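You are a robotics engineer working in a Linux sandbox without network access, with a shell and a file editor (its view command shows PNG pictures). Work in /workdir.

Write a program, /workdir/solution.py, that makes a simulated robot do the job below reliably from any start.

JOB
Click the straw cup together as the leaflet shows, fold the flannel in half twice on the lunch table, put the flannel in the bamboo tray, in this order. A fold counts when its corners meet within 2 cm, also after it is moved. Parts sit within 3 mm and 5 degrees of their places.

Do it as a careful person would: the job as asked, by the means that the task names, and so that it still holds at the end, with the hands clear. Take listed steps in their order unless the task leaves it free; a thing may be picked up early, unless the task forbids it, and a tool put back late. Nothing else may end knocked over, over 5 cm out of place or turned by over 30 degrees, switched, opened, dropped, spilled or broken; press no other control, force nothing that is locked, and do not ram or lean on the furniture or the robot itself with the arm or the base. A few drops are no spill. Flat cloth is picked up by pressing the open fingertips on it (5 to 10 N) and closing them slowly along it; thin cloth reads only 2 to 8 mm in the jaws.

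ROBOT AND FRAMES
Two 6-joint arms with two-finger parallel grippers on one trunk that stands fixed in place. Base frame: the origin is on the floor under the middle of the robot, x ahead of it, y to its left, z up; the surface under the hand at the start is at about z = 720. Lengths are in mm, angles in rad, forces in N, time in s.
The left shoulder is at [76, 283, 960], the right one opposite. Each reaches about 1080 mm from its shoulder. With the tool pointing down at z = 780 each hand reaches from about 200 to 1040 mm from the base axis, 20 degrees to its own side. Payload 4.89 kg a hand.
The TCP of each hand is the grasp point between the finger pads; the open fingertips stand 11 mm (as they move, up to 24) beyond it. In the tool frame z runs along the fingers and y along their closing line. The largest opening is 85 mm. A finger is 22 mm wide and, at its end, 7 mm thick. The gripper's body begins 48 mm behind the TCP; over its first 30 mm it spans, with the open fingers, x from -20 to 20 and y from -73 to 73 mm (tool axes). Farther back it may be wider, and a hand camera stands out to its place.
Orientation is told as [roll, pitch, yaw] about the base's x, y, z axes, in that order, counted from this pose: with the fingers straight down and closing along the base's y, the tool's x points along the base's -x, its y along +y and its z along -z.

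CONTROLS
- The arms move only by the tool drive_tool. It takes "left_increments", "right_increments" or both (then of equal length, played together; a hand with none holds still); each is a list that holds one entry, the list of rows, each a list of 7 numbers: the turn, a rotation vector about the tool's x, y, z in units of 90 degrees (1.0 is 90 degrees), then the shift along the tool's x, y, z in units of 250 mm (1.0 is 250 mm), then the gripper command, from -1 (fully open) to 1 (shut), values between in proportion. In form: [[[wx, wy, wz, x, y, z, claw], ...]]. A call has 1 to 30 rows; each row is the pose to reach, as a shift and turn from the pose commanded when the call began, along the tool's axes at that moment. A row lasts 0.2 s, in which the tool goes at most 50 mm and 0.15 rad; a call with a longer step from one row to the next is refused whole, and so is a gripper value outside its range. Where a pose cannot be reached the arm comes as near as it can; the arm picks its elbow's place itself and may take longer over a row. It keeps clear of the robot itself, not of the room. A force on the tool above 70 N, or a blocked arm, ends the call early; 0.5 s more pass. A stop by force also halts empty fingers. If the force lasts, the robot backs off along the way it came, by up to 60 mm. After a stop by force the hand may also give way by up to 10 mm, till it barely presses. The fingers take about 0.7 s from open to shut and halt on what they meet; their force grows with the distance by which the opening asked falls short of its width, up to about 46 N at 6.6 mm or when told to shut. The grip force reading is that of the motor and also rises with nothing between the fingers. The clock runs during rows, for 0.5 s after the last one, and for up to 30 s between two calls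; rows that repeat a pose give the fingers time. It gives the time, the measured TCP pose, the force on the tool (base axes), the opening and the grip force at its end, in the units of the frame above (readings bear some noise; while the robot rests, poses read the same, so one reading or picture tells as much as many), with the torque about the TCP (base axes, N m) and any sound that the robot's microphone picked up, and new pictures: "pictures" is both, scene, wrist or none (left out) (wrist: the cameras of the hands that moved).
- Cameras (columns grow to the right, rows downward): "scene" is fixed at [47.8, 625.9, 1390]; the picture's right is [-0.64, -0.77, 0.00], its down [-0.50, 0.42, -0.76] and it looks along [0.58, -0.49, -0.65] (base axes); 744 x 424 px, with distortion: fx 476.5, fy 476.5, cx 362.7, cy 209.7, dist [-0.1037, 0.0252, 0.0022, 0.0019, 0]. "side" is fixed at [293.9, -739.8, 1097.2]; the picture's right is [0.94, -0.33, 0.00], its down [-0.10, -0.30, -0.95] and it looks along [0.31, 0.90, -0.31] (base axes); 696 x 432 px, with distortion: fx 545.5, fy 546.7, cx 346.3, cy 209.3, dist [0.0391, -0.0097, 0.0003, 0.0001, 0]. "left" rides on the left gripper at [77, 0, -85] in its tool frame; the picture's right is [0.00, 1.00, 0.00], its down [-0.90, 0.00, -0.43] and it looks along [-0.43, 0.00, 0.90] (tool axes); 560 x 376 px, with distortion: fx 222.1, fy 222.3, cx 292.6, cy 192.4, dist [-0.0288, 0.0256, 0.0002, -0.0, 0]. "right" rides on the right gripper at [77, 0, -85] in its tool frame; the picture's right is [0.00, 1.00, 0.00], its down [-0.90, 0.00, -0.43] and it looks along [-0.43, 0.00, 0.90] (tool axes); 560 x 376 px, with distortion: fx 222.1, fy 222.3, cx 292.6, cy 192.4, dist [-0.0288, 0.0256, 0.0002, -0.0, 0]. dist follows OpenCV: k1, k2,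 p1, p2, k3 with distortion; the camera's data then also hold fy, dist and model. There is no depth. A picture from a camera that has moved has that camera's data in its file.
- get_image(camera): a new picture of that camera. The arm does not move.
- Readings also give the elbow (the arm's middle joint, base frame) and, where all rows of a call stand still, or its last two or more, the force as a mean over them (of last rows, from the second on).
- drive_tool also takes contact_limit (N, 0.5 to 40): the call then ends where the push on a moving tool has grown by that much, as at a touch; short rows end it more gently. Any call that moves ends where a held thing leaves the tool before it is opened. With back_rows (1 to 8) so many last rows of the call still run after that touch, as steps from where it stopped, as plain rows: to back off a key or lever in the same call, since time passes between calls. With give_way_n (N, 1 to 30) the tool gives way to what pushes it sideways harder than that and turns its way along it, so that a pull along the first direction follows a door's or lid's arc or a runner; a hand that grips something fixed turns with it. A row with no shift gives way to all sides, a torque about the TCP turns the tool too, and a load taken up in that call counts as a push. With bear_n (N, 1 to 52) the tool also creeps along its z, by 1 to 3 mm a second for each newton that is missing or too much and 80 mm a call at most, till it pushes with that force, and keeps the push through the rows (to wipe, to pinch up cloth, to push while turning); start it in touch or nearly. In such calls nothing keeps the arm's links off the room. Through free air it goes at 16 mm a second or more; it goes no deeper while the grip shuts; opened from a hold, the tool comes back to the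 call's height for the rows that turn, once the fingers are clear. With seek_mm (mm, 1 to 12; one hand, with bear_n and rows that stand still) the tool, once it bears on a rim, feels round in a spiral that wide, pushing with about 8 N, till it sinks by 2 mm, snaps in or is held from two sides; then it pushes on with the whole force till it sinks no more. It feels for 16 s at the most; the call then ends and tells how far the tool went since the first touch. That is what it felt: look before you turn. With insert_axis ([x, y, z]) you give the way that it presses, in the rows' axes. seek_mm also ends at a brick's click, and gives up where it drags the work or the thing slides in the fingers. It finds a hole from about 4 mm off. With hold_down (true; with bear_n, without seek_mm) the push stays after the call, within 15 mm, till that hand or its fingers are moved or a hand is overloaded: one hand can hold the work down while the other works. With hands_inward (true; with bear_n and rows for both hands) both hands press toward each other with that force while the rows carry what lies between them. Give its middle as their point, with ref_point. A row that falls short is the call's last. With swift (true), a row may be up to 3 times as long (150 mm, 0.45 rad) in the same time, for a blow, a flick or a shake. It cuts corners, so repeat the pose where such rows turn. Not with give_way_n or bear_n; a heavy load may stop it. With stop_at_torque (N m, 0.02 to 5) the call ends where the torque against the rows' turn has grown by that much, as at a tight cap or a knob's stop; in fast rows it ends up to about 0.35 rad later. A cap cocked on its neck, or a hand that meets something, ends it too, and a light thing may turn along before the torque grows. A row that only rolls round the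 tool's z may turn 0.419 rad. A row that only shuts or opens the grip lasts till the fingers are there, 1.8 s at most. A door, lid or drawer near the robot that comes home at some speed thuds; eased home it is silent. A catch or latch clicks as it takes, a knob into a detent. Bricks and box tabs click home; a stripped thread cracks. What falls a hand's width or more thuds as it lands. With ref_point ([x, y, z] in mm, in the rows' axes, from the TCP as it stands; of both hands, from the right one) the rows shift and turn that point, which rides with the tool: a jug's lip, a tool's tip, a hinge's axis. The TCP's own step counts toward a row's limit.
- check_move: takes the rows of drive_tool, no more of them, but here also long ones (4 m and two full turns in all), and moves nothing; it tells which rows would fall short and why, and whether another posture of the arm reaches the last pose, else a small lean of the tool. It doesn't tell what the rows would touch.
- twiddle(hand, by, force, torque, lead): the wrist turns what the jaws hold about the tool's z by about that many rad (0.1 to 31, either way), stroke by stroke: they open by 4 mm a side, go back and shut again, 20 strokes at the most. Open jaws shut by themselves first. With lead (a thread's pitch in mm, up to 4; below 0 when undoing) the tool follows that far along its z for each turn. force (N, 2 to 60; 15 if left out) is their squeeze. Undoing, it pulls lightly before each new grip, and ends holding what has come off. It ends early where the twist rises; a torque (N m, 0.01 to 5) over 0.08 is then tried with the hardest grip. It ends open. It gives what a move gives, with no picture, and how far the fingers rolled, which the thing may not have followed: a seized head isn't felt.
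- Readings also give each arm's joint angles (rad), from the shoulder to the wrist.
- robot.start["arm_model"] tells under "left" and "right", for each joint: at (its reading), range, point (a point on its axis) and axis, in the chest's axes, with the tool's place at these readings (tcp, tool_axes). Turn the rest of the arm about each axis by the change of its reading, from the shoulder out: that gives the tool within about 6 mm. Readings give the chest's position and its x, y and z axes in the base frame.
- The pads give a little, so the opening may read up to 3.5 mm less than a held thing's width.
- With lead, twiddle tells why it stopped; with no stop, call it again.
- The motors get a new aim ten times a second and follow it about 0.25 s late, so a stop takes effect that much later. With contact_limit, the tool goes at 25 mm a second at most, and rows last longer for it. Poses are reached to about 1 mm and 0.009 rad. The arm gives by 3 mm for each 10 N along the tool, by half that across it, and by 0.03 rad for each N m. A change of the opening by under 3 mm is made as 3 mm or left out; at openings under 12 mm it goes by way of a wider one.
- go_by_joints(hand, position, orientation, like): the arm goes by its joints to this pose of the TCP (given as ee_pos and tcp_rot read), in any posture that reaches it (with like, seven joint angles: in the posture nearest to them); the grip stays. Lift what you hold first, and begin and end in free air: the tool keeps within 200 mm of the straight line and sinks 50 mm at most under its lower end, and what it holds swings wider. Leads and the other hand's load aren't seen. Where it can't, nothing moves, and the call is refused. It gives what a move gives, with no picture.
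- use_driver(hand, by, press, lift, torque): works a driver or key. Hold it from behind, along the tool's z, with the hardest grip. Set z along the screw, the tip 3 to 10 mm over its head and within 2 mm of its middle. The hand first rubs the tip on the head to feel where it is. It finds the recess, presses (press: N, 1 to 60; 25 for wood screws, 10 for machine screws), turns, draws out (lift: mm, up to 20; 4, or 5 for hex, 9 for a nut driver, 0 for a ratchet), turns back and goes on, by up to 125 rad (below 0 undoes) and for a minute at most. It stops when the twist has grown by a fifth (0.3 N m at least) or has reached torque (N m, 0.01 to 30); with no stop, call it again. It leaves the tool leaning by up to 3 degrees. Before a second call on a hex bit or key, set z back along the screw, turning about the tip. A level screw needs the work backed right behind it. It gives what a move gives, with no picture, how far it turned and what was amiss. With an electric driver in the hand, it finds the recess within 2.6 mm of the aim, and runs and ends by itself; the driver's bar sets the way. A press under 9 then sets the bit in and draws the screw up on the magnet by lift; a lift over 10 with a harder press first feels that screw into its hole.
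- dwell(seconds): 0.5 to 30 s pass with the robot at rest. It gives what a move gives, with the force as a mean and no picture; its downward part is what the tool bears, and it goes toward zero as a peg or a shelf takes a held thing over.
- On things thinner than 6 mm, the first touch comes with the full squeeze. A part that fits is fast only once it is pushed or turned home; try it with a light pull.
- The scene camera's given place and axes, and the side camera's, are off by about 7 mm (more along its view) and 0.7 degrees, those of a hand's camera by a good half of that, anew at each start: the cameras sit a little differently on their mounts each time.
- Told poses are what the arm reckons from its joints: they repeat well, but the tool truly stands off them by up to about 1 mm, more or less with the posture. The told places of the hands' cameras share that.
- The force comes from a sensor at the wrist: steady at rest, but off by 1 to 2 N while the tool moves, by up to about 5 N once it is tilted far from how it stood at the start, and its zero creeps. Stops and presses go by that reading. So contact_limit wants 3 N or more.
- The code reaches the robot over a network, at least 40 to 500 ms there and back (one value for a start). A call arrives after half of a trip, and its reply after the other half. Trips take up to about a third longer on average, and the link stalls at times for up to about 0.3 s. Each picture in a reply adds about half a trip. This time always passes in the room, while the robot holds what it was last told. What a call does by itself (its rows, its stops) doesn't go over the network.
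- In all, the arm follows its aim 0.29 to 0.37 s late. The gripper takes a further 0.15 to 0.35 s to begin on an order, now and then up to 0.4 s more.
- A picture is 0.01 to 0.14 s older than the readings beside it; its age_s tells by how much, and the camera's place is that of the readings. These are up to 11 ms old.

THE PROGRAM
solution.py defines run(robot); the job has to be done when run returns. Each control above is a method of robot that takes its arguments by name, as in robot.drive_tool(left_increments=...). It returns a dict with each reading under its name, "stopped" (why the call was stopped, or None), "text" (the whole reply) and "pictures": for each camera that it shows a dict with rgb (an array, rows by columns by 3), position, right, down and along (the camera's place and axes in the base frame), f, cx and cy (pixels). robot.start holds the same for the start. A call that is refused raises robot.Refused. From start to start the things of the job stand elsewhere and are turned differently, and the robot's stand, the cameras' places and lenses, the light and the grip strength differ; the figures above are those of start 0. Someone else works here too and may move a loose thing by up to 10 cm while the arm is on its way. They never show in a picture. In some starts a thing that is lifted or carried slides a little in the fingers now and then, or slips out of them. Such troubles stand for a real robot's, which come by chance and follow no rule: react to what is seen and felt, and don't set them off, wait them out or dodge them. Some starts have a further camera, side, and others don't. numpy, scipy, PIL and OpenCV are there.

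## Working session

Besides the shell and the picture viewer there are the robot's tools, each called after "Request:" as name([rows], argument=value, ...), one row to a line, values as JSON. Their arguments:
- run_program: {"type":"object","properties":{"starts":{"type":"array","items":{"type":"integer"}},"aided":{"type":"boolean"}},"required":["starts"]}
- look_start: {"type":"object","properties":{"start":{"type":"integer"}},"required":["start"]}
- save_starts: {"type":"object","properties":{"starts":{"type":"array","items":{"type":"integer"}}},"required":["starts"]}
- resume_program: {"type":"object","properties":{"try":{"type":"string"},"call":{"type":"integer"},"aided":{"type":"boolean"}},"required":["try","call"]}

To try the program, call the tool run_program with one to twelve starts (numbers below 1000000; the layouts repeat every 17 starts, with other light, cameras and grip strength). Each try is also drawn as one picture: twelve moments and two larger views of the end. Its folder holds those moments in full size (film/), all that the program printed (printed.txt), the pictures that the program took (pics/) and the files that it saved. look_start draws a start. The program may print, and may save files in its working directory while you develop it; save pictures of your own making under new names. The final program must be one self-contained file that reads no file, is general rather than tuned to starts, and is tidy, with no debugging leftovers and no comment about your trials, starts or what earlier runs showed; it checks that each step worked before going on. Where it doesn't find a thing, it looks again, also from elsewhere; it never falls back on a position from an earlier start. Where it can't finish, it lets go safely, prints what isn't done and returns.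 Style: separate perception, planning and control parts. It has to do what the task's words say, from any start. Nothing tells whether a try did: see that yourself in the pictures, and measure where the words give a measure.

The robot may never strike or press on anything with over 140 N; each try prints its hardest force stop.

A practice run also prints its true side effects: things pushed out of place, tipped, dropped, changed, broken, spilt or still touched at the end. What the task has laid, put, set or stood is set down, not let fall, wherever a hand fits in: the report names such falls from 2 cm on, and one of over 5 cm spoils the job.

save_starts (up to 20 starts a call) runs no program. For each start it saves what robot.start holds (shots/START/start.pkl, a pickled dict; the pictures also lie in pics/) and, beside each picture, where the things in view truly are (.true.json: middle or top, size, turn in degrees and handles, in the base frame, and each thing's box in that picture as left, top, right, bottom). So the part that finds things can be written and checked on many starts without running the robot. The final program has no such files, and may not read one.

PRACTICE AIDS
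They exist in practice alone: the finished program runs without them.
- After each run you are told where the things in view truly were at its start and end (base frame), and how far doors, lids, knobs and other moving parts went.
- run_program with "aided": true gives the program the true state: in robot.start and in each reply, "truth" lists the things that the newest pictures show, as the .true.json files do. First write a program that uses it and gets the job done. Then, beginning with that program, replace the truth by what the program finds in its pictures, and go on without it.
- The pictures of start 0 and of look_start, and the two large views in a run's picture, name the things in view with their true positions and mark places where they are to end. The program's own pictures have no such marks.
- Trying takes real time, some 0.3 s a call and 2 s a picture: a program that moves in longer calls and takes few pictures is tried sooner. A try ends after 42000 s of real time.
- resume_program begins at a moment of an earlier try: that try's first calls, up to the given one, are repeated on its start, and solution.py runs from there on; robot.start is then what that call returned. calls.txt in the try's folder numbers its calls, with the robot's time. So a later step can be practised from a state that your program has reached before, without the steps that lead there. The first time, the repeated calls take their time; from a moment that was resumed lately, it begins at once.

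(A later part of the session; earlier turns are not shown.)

```bash
cd /workdir; cut -c1-420 $(ls -d runs/* | tail -1)/printed.txt
```

```text
===== liner 84.66369709254012
 r goal [ 646.  -169.  1029.6] -> [645.8, -168.9, 1030.0] [-0.002, 0.002, -0.19] F [-0.8, -0.7, 0.3] T [0.1, -0.14, -0.03] gap 80.4 0.0 None 2.3 6.9 
 r goal [ 646.  -169.   812.7] -> [645.7, -168.3, 813.2] [-0.002, 0.002, -0.19] F [-0.1, -0.4, 0.5] T [0.08, -0.03, 0.01] gap 80.4 0.1 None 6.1 11.1 
  corr r goal [ 646.3 -169.7  812.1] -> [646.6, -169.3, 812.3] [-0.002, 0.002, -0.19] F [-0.2, -0.5, 0.8] T [0.08, -0.05, 0.0] gap 80.4 0.2 None 7.5 5.0 
grip r goal [ 646.3 -169.7  812.1] -> [646.6, -169.3, 812.3] [-0.002, 0.002, -0.19] F [-0.5, -0.8, 0.6] T [0.1, -0.08, 0.01] gap 59.1 17.0 None 9.2 8.1 
 r goal [ 646.3 -169.7  872.7] -> [646.2, -169.3, 872.8] [0.0, -0.002, -0.19] F [-0.1, -0.1, -0.2] T [0.03, -0.01, 0.0] gap 56.4 0.0 stopped in row 2 (right hand): the held thing left the tool; the commanded pose is now the measured one 11.0 11.1 stopped in row 2 (right hand): the held thing left the tool; the commanded pose is now the measured one
 r goal [649.  -45.  872.7] -> [649.0, -44.9, 873.0] [-0.004, -0.002, -0.19] F [-0.1, -0.2, 0.0] T [0.05, -0.02, 0.0] gap 56.4 0.1 None 12.8 5.8 
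 r goal [649.  -45.  854.7] -> [648.4, -44.9, 855.2] [0.0, 0.0, -0.19] F [-0.3, -0.4, 0.7] T [0.06, -0.05, 0.0] gap 56.4 0.0 None 14.2 8.2 
  corr r goal [649.6 -45.1 854.1] -> [649.5, -45.7, 853.9] [0.0, -0.002, -0.19] F [-0.3, -0.5, 0.8] T [0.07, -0.05, 0.01] gap 56.4 0.1 None 16.1 5.9 
touch r goal [649.6 -45.1 801.7] -> [649.8, -45.1, 802.2] [0.0, 0.0, -0.19] F [0.2, -0.5, 0.4] T [0.09, 0.01, 0.01] gap 56.4 0.2 None 19.6 12.0 
bear r goal [649.6 -45.1 801.7] -> [649.8, -44.7, 771.6] [-0.005, -0.007, -0.19] F [-3.3, -0.8, 18.5] T [-0.07, -0.03, 0.0] gap 57.3 5.4 None 23.4 19.5 
open r goal [649.8 -44.7 771.6] -> [649.9, -44.2, 776.4] [-0.003, -0.004, -0.191] F [-0.5, -0.4, 0.8] T [0.07, -0.07, 0.02] gap 79.5 0.1 None 26.8 16.4 
 r goal [649.8 -44.7 831.6] -> [649.9, -45.8, 823.9] [-0.002, -0.005, -0.191] F [-0.1, -0.3, 0.3] T [0.07, -0.01, 0.01] gap 80.1 0.1 None 28.3 9.2 
{'name': 'white cup liner', 'centre': [646.0, -150.0, 773.0], 'size': [60.0, 60.0, 90.0], 'yaw': -90.0, 'tilt': 0, 'foot_top_z': [728.0, 818.0]} {'name': 'two-handled cup holder', 'centre': [649.0, -45.0, 756.0], 'size': [140.0, 84.0, 72.0], 'yaw': -11.0, 'tilt': 0, 'foot_top_z': [720.0, 792.0]}
 r goal [649.8 -44.7 940. ] -> [650.1, -46.4, 931.9] [-0.002, -0.005, -0.191] F [0.0, 0.5, 0.1] T [-0.06, 0.0, 0.0] gap 80.1 0.0 None 30.6 6.9 
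===== band 18.38613050983759
 r goal [ 639. -264.  940.] -> [638.9, -265.4, 931.1] [0.003, 0.009, -1.053] F [0.1, -0.3, 0.3] T [0.05, -0.01, 0.0] gap 79.5 0.0 None 33.1 7.8 
 r goal [ 639.  -264.   746.4] -> [638.4, -264.2, 740.4] [-0.002, 0.007, -1.05] F [-1.4, 0.4, 9.2] T [-0.13, 0.13, 0.02] gap 80.7 4.0 None 35.8 12.1 
  corr r goal [ 639.6 -263.8  752.4] -> [638.2, -264.2, 742.4] [-0.002, 0.009, -1.05] F [0.1, -0.2, 0.5] T [0.04, 0.01, -0.01] gap 80.1 0.1 None 37.1 17.0 
grip r goal [ 639.6 -263.8  752.4] -> [638.8, -264.0, 745.2] [0.0, 0.006, -1.051] F [-1.7, -0.1, 6.1] T [-0.07, -0.05, -0.03] gap 66.9 45.5 None 39.6 25.0 
 r goal [ 639.6 -263.8  848.4] -> [639.3, -264.7, 839.1] [0.0, 0.007, -1.051] F [-0.2, 0.2, 0.3] T [-0.03, -0.04, -0.01] gap 66.9 45.7 None 41.5 17.3 
 r goal [649.  -45.  848.4] -> [649.1, -45.9, 840.0] [0.002, 0.007, -0.194] F [-0.6, -0.3, 0.5] T [0.06, -0.11, 0.03] gap 66.9 45.2 None 44.0 15.0 
 r goal [649.  -45.  837.4] -> [649.2, -45.9, 829.3] [0.002, 0.007, -0.194] F [-0.2, -0.4, 0.4] T [0.07, -0.05, 0.03] gap 66.9 45.6 None 45.4 9.4 
  corr r goal [648.8 -44.1 845.5] -> [648.6, -44.4, 837.2] [0.002, 0.007, -0.194] F [-0.1, -0.8, -0.1] T [0.12, -0.04, 0.01] gap 66.9 45.4 None 47.2 10.0 
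touch r goal [648.8 -44.1 776.4] -> [648.8, -44.8, 782.6] [0.002, 0.009, -0.194] F [0.1, -0.6, 0.9] T [0.12, -0.01, 0.03] gap 66.9 45.3 stopped in row 14 (right hand): the force on the tool changed by as much as was asked; the commanded pose now lies on the row's line, as far along as the tool got 50.9 22.7 stopped in row 14 (right hand): the force on the tool changed by as much as was asked; the commanded pose now l
bear r goal [648.8 -44.8 782.6] -> [649.1, -44.0, 769.9] [0.018, 0.002, -0.192] F [-4.1, -2.3, 19.7] T [0.27, -0.2, 0.08] gap 66.9 45.8 None 53.9 21.0 
open r goal [649.1 -44.  769.9] -> [649.1, -44.1, 772.9] [0.009, 0.0, -0.192] F [0.0, -0.1, 0.6] T [0.02, -0.01, 0.02] gap 82.8 0.1 None 57.1 21.0 
 r goal [649.1 -44.  875. ] -> [649.1, -43.6, 867.6] [0.007, 0.008, -0.192] F [-0.4, -0.3, -0.3] T [0.06, -0.06, -0.01] gap 82.8 0.1 None 58.9 10.4 
{'name': 'purple name band', 'centre': [650.0, -45.0, 773.0], 'size': [67.0, 67.0, 14.0], 'yaw': -44.0, 'tilt': 0, 'foot_top_z': [766.0, 780.0]} {'name': 'two-handled cup holder', 'centre': [650.0, -44.0, 756.0], 'size': [140.0, 84.0, 72.0], 'yaw': -11.0, 'tilt': 0, 'foot_top_z': [720.0, 792.0]}
 r goal [649.1 -44.  940. ] -> [649.4, -43.2, 931.9] [0.007, 0.01, -0.192] F [-0.1, -0.5, -0.1] T [0.07, -0.05, 0.01] gap 82.8 0.0 None 61.0 7.6 
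===== lid 38.223636743200274
 r goal [ 556. -168.  940.] -> [556.0, -166.5, 934.0] [-0.007, 0.003, -0.005] F [-0.3, 0.4, 0.4] T [-0.07, -0.03, 0.01] gap 44.7 0.1 None 63.0 6.7 
 r goal [ 556.  -168.   766.2] -> [554.6, -168.7, 761.5] [-0.007, 0.005, -0.003] F [-2.0, -0.9, 5.1] T [0.21, -0.11, 0.04] gap 44.7 0.3 None 65.4 9.4 
  corr r goal [ 557.4 -167.3  770.9] -> [556.5, -167.9, 765.0] [-0.009, 0.005, -0.005] F [-1.1, -0.3, 0.1] T [0.04, -0.18, 0.0] gap 44.7 0.3 None 66.8 10.3 
grip r goal [ 557.4 -167.3  770.9] -> [556.5, -167.8, 765.0] [-0.009, 0.005, -0.005] F [-0.9, -0.3, 0.2] T [0.04, -0.15, 0.0] gap 21.9 45.8 None 68.7 11.0 
 r goal [ 557.4 -167.3  868.2] -> [556.6, -166.6, 862.3] [-0.008, 0.007, -0.005] F [-0.2, 0.0, -0.5] T [0.01, -0.03, -0.02] gap 21.9 45.8 None 70.6 12.2 
 r goal [649.  -45.  868.2] -> [648.6, -44.1, 860.5] [-0.007, 0.006, -0.194] F [-0.3, -0.1, 0.3] T [0.04, -0.07, -0.01] gap 21.9 45.6 None 72.6 13.0 
 r goal [649.  -45.  857.2] -> [649.0, -44.2, 849.2] [-0.007, 0.006, -0.194] F [-0.1, -0.3, 0.4] T [0.06, -0.04, 0.02] gap 21.9 45.5 None 74.0 9.9 
  corr r goal [649.  -45.8 865.2] -> [649.0, -45.6, 857.5] [-0.007, 0.006, -0.194] F [-0.4, -0.4, 0.3] T [0.07, -0.06, -0.01] gap 21.9 45.7 None 75.9 10.9 
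touch r goal [649.  -45.8 835.2] -> [649.0, -45.6, 827.7] [-0.007, 0.006, -0.194] F [0.3, 0.0, 0.3] T [0.01, 0.03, 0.01] gap 21.9 45.8 None 78.5 15.5 
bear r goal [649.  -45.8 835.2] -> [649.2, -45.2, 816.8] [-0.007, 0.001, -0.192] F [-4.7, -1.0, 23.2] T [0.03, -0.04, 0.0] gap 21.9 45.6 None 81.4 24.2 
open r goal [649.2 -45.2 816.8] -> [649.3, -45.2, 816.8] [-0.007, 0.001, -0.192] F [-0.1, 0.2, 0.2] T [-0.03, -0.02, 0.0] gap 44.7 0.1 None 83.9 17.7 
 r goal [649.2 -45.2 876.8] -> [648.3, -46.1, 865.3] [-0.016, 0.005, -0.192] F [0.0, -0.5, 0.3] T [0.08, 0.0, 0.0] gap 44.7 0.1 None 85.5 8.6 
{'name': 'yellow cup lid', 'centre': [650.0, -46.0, 794.0], 'size': [66.0, 66.0, 28.0], 'yaw': -103.0, 'tilt': 0, 'foot_top_z': [780.0, 808.0]} {'name': 'two-handled cup holder', 'centre': [650.0, -44.0, 756.0], 'size': [140.0, 84.0, 72.0], 'yaw': -11.0, 'tilt': 0, 'foot_top_z': [720.0, 792.0]}
 r goal [649.2 -45.2 940. ] -> [649.3, -45.2, 928.6] [-0.014, 0.005, -0.192] F [-0.7, 0.1, 0.1] T [0.01, -0.11, 0.0] gap 44.7 0.2 None 87.5 8.4 
===== blue 121.96090444387569
 r goal [ 644. -342.  940.] -> [643.4, -342.1, 930.1] [-0.007, 0.004, 0.002] F [-0.2, 0.0, 0.2] T [0.01, -0.04, 0.0] gap 34.8 0.0 None 90.3 11.6 
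 r goal [ 644. -342.  850.] -> [643.4, -342.4, 840.1] [-0.007, 0.004, 0.002] F [-0.7, -0.4, 0.7] T [0.06, -0.11, 0.01] gap 34.8 0.0 None 92.3 7.7 
  corr r goal [ 644.6 -341.6  859.8] -> [643.3, -342.4, 849.9] [-0.007, 0.004, 0.002] F [-0.3, -0.5, 0.2] T [0.09, -0.06, 0.01] gap 34.8 0.1 None 93.7 6.6 
grip r goal [ 644.6 -341.6  859.8] -> [643.4, -342.4, 849.9] [-0.007, 0.004, 0.002] F [-0.2, -0.3, 0.2] T [0.05, -0.05, 0.01] gap 15.9 45.6 None 95.7 10.4 
 r goal [ 644.6 -341.6  970. ] -> [644.0, -342.0, 959.9] [-0.007, 0.004, 0.002] F [-0.1, -0.2, 0.4] T [0.04, -0.04, 0.0] gap 0.0 36.9 stopped in row 3 (right hand): the held thing left the tool; the commanded pose is now the measured one 97.6 12.0 stopped in row 3 (right hand): the held thing left the tool; the commanded pose is now the measured one
 r goal [649. -45. 970.] -> [649.2, -44.6, 969.6] [-0.007, -0.002, -0.192] F [-0.3, -0.3, 0.5] T [0.06, -0.06, 0.01] gap 0.0 36.8 None 100.3 19.6 
 r goal [649. -45. 959.] -> [649.0, -44.7, 958.9] [-0.005, 0.0, -0.19] F [0.3, -0.7, 0.5] T [0.09, 0.0, 0.0] gap 0.0 37.0 None 101.7 11.7 
touch r goal [649. -45. 851.] -> [649.0, -44.6, 850.8] [-0.005, -0.001, -0.19] F [-0.2, 0.0, 0.9] T [-0.01, -0.07, 0.02] gap 0.0 36.5 None 107.8 37.1 
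bear r goal [649. -45. 851.] -> [649.1, -44.5, 831.7] [-0.003, -0.001, -0.19] F [-6.8, -4.0, 26.7] T [0.05, 0.12, 0.0] gap 0.0 36.2 None 110.8 28.1 
open r goal [649.1 -44.5 831.7] -> [649.7, -44.1, 831.0] [-0.003, -0.001, -0.19] F [0.3, -0.3, 0.3] T [0.06, 0.04, -0.01] gap 34.8 0.0 None 113.2 24.8 
 r goal [649.1 -44.5 893. ] -> [649.2, -44.6, 881.7] [-0.003, -0.001, -0.19] F [-0.3, 0.1, 0.3] T [0.0, -0.07, -0.01] gap 34.8 0.1 None 114.8 8.6 
{'name': 'blue straw', 'centre': [645.0, -341.0, 790.0], 'size': [16.0, 16.0, 124.0], 'yaw': -103.0, 'tilt': 0, 'foot_top_z': [728.0, 852.0]} {'name': 'two-handled cup holder', 'centre': [650.0, -44.0, 756.0], 'size': [140.0, 84.0, 72.0], 'yaw': -11.0, 'tilt': 0, 'foot_top_z': [720.0, 792.0]}
 r goal [649.1 -44.5 940. ] -> [649.1, -44.8, 928.1] [-0.003, -0.001, -0.19] F [1.1, 0.3, 0.3] T [-0.04, 0.13, 0.0] gap 34.8 0.1 None 116.9 7.5 
===== mouth 25.9772172996156
 r goal [ 548. -252.  940.] -> [546.9, -252.2, 927.4] [-0.004, 0.005, -1.574] F [0.3, 0.1, 0.7] T [-0.03, 0.02, 0.0] gap 34.8 0.0 None 120.0 12.4 
 r goal [ 548. -252.  754.] -> [549.0, -252.0, 750.9] [0.0, 0.0, -1.572] F [-2.8, -2.8, 26.0] T [0.04, 0.17, -0.01] gap 32.7 3.5 None 123.3 20.1 
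  corr r goal [ 547.  -252.   757.1] -> [548.5, -251.8, 750.6] [0.005, -0.002, -1.573] F [0.4, -2.6, 17.3] T [0.09, 0.05, -0.01] gap 33.9 3.0 None 124.7 13.7 
grip r goal [ 547.  -252.   757.1] -> [547.6, -251.6, 751.8] [0.004, 0.0, -1.573] F [-1.5, 0.0, 20.1] T [0.02, 0.26, -0.01] gap 14.7 46.0 None 127.1 25.7 
 r goal [ 547. -252.  902.] -> [546.5, -251.7, 889.3] [0.002, 0.002, -1.573] F [0.1, 0.1, 0.4] T [0.0, -0.01, 0.0] gap 14.7 45.3 None 129.0 17.1 
 r goal [649. -45. 902.] -> [649.1, -45.5, 890.0] [0.006, -0.005, -0.197] F [0.0, -0.3, -0.3] T [0.06, -0.01, 0.0] gap 14.7 46.3 None 132.2 21.9 
 r goal [649. -45. 891.] -> [648.9, -45.6, 879.6] [0.006, -0.005, -0.199] F [-0.2, -0.2, 0.6] T [0.02, -0.03, 0.0] gap 14.7 45.7 None 133.6 12.1 
  corr r goal [649.1 -44.4 902.4] -> [649.3, -45.1, 890.8] [0.006, -0.005, -0.199] F [-0.3, -0.5, 0.6] T [0.06, -0.04, -0.01] gap 14.7 45.5 None 135.4 10.4 
touch r goal [649.1 -44.4 867. ] -> [649.3, -44.9, 855.4] [0.006, -0.005, -0.199] F [0.0, -0.3, 0.6] T [0.04, 0.0, 0.04] gap 14.7 45.6 None 138.2 17.0 
bear r goal [649.1 -44.4 867. ] -> [650.6, -44.3, 831.7] [0.007, -0.007, -0.199] F [-0.6, -1.0, 3.4] T [0.01, -0.06, 0.01] gap 14.7 45.8 stopped in row 9 (right hand): the force on the tool passed its limit at 70 N (the readings are from after the stop); the commanded pose is now the measured one 141.0 28.5 stops so far: 1, the hardest at 70 N | stopped in row 9 (right hand): the force on the tool passed its limit at
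open r goal [650.6 -44.3 831.7] -> [650.6, -44.1, 830.8] [0.009, -0.007, -0.199] F [-0.4, -0.5, 1.1] T [0.07, -0.07, 0.0] gap 34.8 0.0 None 143.0 17.3 stops so far: 1, the hardest at 70 N
 r goal [650.6 -44.3 921. ] -> [650.4, -44.0, 920.1] [0.009, -0.009, -0.199] F [0.0, -0.9, 0.7] T [0.15, -0.01, -0.02] gap 34.8 0.0 None 144.6 8.5 stops so far: 1, the hardest at 70 N
{'name': 'pink mouthpiece', 'centre': [651.0, -44.0, 823.0], 'size': [15.0, 15.0, 30.0], 'yaw': -14.0, 'tilt': 0, 'foot_top_z': [808.0, 838.0]} {'name': 'two-handled cup holder', 'centre': [650.0, -44.0, 756.0], 'size': [140.0, 84.0, 72.0], 'yaw': -11.0, 'tilt': 0, 'foot_top_z': [720.0, 792.0]}
 r goal [650.6 -44.3 940. ] -> [650.2, -44.2, 939.1] [0.009, -0.007, -0.199] F [0.3, -0.2, 0.3] T [0.03, 0.06, 0.0] gap 34.8 0.1 None 146.4 6.9 stops so far: 1, the hardest at 70 N
===== cover 63.347161489737694
 r goal [ 549. -322.  940.] -> [549.3, -322.1, 939.1] [0.0, 0.0, -1.569] F [0.0, -0.4, 0.5] T [0.08, 0.0, 0.01] gap 49.5 0.2 None 149.6 12.8 stops so far: 1, the hardest at 70 N
 r goal [ 549.  -322.   791.3] -> [549.0, -322.0, 790.9] [-0.004, -0.002, -1.569] F [0.2, 0.0, 0.6] T [0.0, 0.01, 0.02] gap 49.5 0.1 None 151.7 7.5 stops so far: 1, the hardest at 70 N
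grip r goal [ 549.  -322.   791.3] -> [548.8, -322.3, 790.5] [-0.002, -0.002, -1.569] F [0.5, -0.1, 0.8] T [0.01, 0.06, 0.03] gap 28.8 45.7 None 154.4 15.2 stops so far: 1, the hardest at 70 N
 r goal [ 549.  -322.   957.3] -> [548.6, -321.7, 957.1] [-0.002, -0.002, -1.569] F [0.0, -0.2, -0.2] T [0.04, -0.01, -0.01] gap 28.8 45.9 None 156.4 14.3 stops so far: 1, the hardest at 70 N
 r goal [649.  -45.  957.3] -> [648.3, -44.4, 956.0] [-0.007, 0.0, -0.194] F [-0.2, -0.5, 0.8] T [0.11, -0.04, 0.01] gap 28.8 45.8 None 159.5 20.2 stops so far: 1, the hardest at 70 N
 r goal [649.  -45.  946.3] -> [649.0, -44.5, 945.9] [-0.005, 0.0, -0.196] F [0.5, -0.3, 0.9] T [0.03, 0.06, 0.02] gap 28.8 45.7 None 160.9 9.8 stops so far: 1, the hardest at 70 N
  corr r goal [649.  -45.5 946.8] -> [649.2, -44.7, 945.5] [-0.005, 0.0, -0.196] F [0.6, -0.2, 1.1] T [0.02, 0.08, 0.01] gap 28.8 46.1 None 162.8 11.1 stops so far: 1, the hardest at 70 N
touch r goal [649.  -45.5 874.3] -> [648.9, -45.5, 873.8] [-0.005, 0.0, -0.196] F [0.6, -0.2, 0.4] T [0.03, 0.06, 0.0] gap 28.8 45.9 None 167.0 23.7 stops so far: 1, the hardest at 70 N
bear r goal [649.  -45.5 874.3] -> [648.9, -45.2, 843.3] [-0.005, 0.0, -0.196] F [0.0, -0.6, 6.0] T [0.09, 0.05, 0.02] gap 28.8 45.5 None 169.9 30.1 stops so far: 1, the hardest at 70 N
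open r goal [648.9 -45.2 843.3] -> [648.9, -45.2, 843.3] [-0.005, 0.0, -0.196] F [-0.1, -0.3, 1.4] T [0.06, -0.03, 0.02] gap 50.1 0.0 None 172.2 20.8 stops so far: 1, the hardest at 70 N
 r goal [648.9 -45.2 939. ] -> [648.2, -46.0, 938.0] [-0.005, 0.0, -0.196] F [-0.1, -0.7, 0.4] T [0.09, -0.02, -0.01] gap 50.1 0.0 None 173.9 9.4 stops so far: 1, the hardest at 70 N
{'name': 'green straw cover', 'centre': [636.0, -47.0, 833.0], 'size': [29.0, 29.0, 68.0], 'yaw': -16.0, 'tilt': 27, 'foot_top_z': [794.0, 872.0]} {'name': 'two-handled cup holder', 'centre': [650.0, -44.0, 756.0], 'size': [140.0, 84.0, 72.0], 'yaw': -11.0, 'tilt': 0, 'foot_top_z': [720.0, 792.0]}
 r goal [648.9 -45.2 940. ] -> [648.7, -46.0, 938.7] [-0.005, 0.0, -0.196] F [0.6, 0.0, 0.9] T [0.03, 0.08, 0.0] gap 50.1 0.1 None 175.8 6.8 stops so far: 1, the hardest at 70 N
```

```bash
cd /workdir; cat > tmp/explib.py <<'E'
import numpy as np, cv2, time
from scipy.spatial.transform import Rotation as Rot
R0=np.diag([-1.,1,-1])
def rpy(r,p,y): return Rot.from_euler('xyz',[r,p,y]).as_matrix()@R0
def yawR(d,pitch=0,roll=0): return rpy(np.radians(roll),np.radians(pitch),np.radians(d))
def tip(g): return 24-57.15*(1-np.sqrt(1-(-0.103+g/114.3)**2))
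STD=('time_s','ee_pos','tcp_rot','contact_force','mean force','ft_torque','finger_gap','grip_force','joint angles','elbow','joints allow','chest','stops so far','stopped')
def extra(r): return ' | '.join(l for l in r['text'].split('\n') if not any(k in l.split(':')[0] for k in STD))
class Arm:
    def __init__(s,robot,hand):
        s.robot=robot;s.hand=hand;s.r=robot.start;s.sync();s.gap=robot.start[hand+'_finger_gap'] if robot.start[hand+'_grip_force']<15 else 0
    @property
    def m(s): return np.array(s.r[s.hand+'_ee_pos'])
    @property
    def F(s): return np.array(s.r[s.hand+'_contact_force'])
    def sync(s,force=False):
        s.p=s.m;s.R=rpy(*s.r[s.hand+'_tcp_rot'])
        if force: s.p=s.p-s.R@(np.array([.15,.15,.3])*(s.R.T@s.F))
    def count(s,p,R,step):
        return max(1,int(np.ceil(max(np.linalg.norm(p-s.p)/step,Rot.from_matrix(s.R.T@R).magnitude()/0.14))))
    def row(s,p,R,gap):
        return list(Rot.from_matrix(s.R.T@R).as_rotvec()/(np.pi/2))+list(s.R.T@(p-s.p)/250)+[float(np.clip(1-2*gap/85,-1,1))]
    def after(s,r,p,R,gap,tag,t,kw):
        s.r=r;s.p=p;s.R=R;s.gap=gap;h=s.hand
        print(tag,h[0],p.round(1).tolist(),'>',r[h+'_ee_pos'],r[h+'_tcp_rot'],'F',r[h+'_contact_force'],'g',r[h+'_finger_gap'],r[h+'_grip_force'],(r['stopped'] or '')[11:70],r['time_s'],round(time.time()-t),extra(r),flush=True)
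        if r['stopped']: s.sync()
        elif 'bear_n' in kw: s.sync(True)
        elif np.linalg.norm(s.F)<2.5 and np.linalg.norm(s.m-s.p)>1.6: s.sync()
    def go(s,p=None,R=None,gap=None,**kw): return move([(s,[(p,R,gap)])],**kw)
    def path(s,ways,**kw): return move([(s,ways)],**kw)
    def z(s,z,**kw): return s.go([s.p[0],s.p[1],z],**kw)
    def fine(s,p,**kw):
        p=np.array(p,float); s.go(p,**kw)
        e=p-s.m
        if np.linalg.norm(e[:2])>0.5: s.go(s.p+e,tag='  corr')
        return s.r
def move(jobs,step=45,hold=0,n=None,tag='',ramp=False,**kw):
    cur=[(a.p,a.R,a.gap) for a,_ in jobs]; poses=[[] for _ in jobs]
    for k in range(len(jobs[0][1])):
        nxt=[]
        for (a,w),c in zip(jobs,cur):
            p,R,g=(list(w[k])+[None,None])[:3]
            nxt.append((c[0] if p is None else np.array(p,float),c[1] if R is None else R,c[2] if g is None else g))
        N=n or max(max(1,int(np.ceil(max(np.linalg.norm(b[0]-c[0])/step,Rot.from_matrix(c[1].T@b[1]).magnitude()/0.14)))) for b,c in zip(nxt,cur))
        for P,b,c in zip(poses,nxt,cur):
            w=Rot.from_matrix(c[1].T@b[1]).as_rotvec()
            P+=[(c[0]+(b[0]-c[0])*i/N,c[1]@Rot.from_rotvec(w*i/N).as_matrix(),c[2]+(b[2]-c[2])*i/N if ramp else b[2]) for i in range(1,N+1)]
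        cur=nxt
    for P in poses: P+=[P[-1]]*hold
    for i in range(0,len(poses[0]),30):
        t=time.time(); k=dict(kw)
        if i+30<len(poses[0]): k.pop('pictures',None)
        r=jobs[0][0].robot.drive_tool(**{a.hand+'_increments':[[a.row(*q) for q in P[i:i+30]]] for (a,_),P in zip(jobs,poses)},**k)
        for (a,_),P in zip(jobs,poses): a.after(r,*P[i:i+30][-1],tag,t,kw)
        if r['stopped']: break
    return r
def truth(r,name):
    for t in r.get('truth',[]):
        if name in t['name']: return t
def tp(r,*names):
    for n in names:
        t=truth(r,n)
        if t: print('   TRUE',n,t['centre'],*( (t['own_corners'],t['lies_open'],t['top_z']) if n=='flannel' else (t['yaw'],t['tilt'],t['foot_top_z'])))
def pinch(A,c,yaw,op=36,force=7):
    A.go([*c,max(A.p[2],800)],yawR(yaw),gap=op)
    A.z(720+tip(op)+25,pictures='wrist')
    A.z(720+tip(op)-4,step=5,contact_limit=4,tag='touch')
    A.go(gap=0,n=8,ramp=True,bear_n=force,hold=2,tag='pinch',pictures='wrist')
E
cat tmp/explib.py > solution.py; cat >> solution.py <<'E'
def cup(robot,err):
    A=Arm(robot,'right'); last=robot.start
    hy=(truth(last,'holder')['yaw']+90)%180-90
    plan=[('liner',60,0,66,766,725,80),('band',67,-60,1.5,815,766,82),('lid',23,0,14.5,815,805,45),('blue',16,0,98,833,737,35),('mouth',15,-90,2,861,849,35),('cover',29,-90,40,879,819,50)]
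    for name,w,yaw,ht,entry,seat,op in plan:
        off=ht+tip(w); print('=====',name,off)
        for attempt in range(3):
            t=truth(last,name) or truth(robot.start,name)
            c=np.array(t['centre'][:2])
            last=A.go([*c,max(t['foot_top_z'][1]+50,860)],yawR(yaw),gap=op,pictures='wrist')
            t=truth(last,name) or t; c=np.array(t['centre'][:2]); z0=t['foot_top_z'][0]
            A.go([*c,z0+off],step=30)
            A.go(gap=0,tag='grip')
            top=max(entry+off+10,z0+off+60)
            r=A.z(top,pictures='wrist')
            if not r['stopped']: break
            last=r; tp(r,name)
        h=np.array((truth(r,'holder') or truth(robot.start,'holder'))['centre'][:2])+err
        r=A.path([([*h,top],yawR(hy)),([*h,entry+off+3],)],pictures='wrist'); tp(r,name,'holder')
        A.go(A.p+np.r_[h-A.m[:2],entry+off-6-A.p[2]],step=3,contact_limit=4,tag='enter')
        A.z(seat+off-4,step=5,contact_limit=6,tag='touch')
        r=A.go(bear_n=25,hold=6,tag='bear',pictures='wrist'); tp(r,name,'holder')
        A.go(bear_n=45,hold=5,tag='bear45')
        A.z(A.m[2]+3,tag='pull')
        A.go(gap=op,tag='open')
        last=r=A.z(max(A.p[2]+30,900),pictures='wrist'); tp(r,name,'holder')
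    if not err.any():
        A.go(gap=85); A.z(810+tip(66)-5); A.go(gap=0); A.z(A.p[2]+6)
        A.go(A.p+[-150,0,0],step=25); A.z(A.p[2]-8,step=3,contact_limit=5); A.go(gap=85); r=A.z(940,pictures='both'); tp(r,'holder','liner','cover')
def cloth2(robot):
    L=Arm(robot,'left');R=Arm(robot,'right')
    f=truth(robot.start,'flannel');C=np.array(f['own_corners'])[:,:2]; m=np.array(f['centre'][:2])
    L.go([m[0]+60,m[1],940],yawR(0,15),pictures='wrist')
    pinch(L,C[3]+[-2,-28],0)
    pinch(R,C[2]+[-28,-2],90)
    r=move([(L,[([*L.p[:2],850],)]),(R,[([*R.p[:2],850],)])],step=25,pictures='both'); tp(r,'flannel')
    r=move([(L,[([700,125,1100],yawR(60))]),(R,[([700,-105,1100],yawR(60))])],step=30,pictures='both'); tp(r,'flannel')
    r=move([(L,[([700,165,1100],)]),(R,[([700,-145,1100],)])],step=3,contact_limit=4,pictures='both'); tp(r,'flannel')
    robot.get_image(camera='side')
    yl,yr=L.p[1]-3,R.p[1]+3
    W=[(790,1100),(790,1050),(700,900),(560,775),(490,752)]
    r=move([(L,[([x,yl,z],) for x,z in W]),(R,[([x,yr,z],) for x,z in W])],step=25,pictures='both'); tp(r,'flannel')
    move([(L,[(None,None,30)]),(R,[(None,None,30)])])
    r=move([(L,[([490,yl,800],None),([620,yl,950],yawR(0,15),85)]),(R,[([490,yr,800],),([620,yr-50,950],yawR(0,15),85)])],pictures='both'); tp(r,'flannel')
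def cloth1(robot):
    L=Arm(robot,'left');R=Arm(robot,'right')
    f=truth(robot.start,'flannel');C=np.array(f['own_corners'])[:,:2]; m=np.array(f['centre'][:2])
    L.go([m[0]+60,m[1],940],yawR(0,15),pictures='wrist')
    pinch(L,C[3]+[-2,-14],0,op=44)
    r=L.z(800,step=20,pictures='wrist'); tp(r,'flannel')
    R.go([560,-120,950],yawR(80,-55))
    r=L.go([560,170,1200],step=30,pictures='both'); tp(r,'flannel')
    robot.get_image(camera='right');robot.get_image(camera='side')
    R.go([560,-120,1080],pictures='wrist')
    r=L.path([([740,150,1160],),([600,150,920],),([430,150,755],)],step=30,pictures='both'); tp(r,'flannel')
    L.go(gap=40)
    r=L.path([([430,150,800],),([620,150,950],yawR(0,15),85)],pictures='both'); tp(r,'flannel')
def run(robot):
    print('T0',time.time())
    x=round(robot.start['left_ee_pos'][0])
    {648:lambda:cloth1(robot),649:lambda:cloth1(robot),629:lambda:cloth2(robot),690:lambda:cup(robot,np.zeros(2)),700:lambda:cup(robot,np.array([1.2,1.0]))}[x]()
    print('T1',time.time())
E
```

```text
(no output)
```

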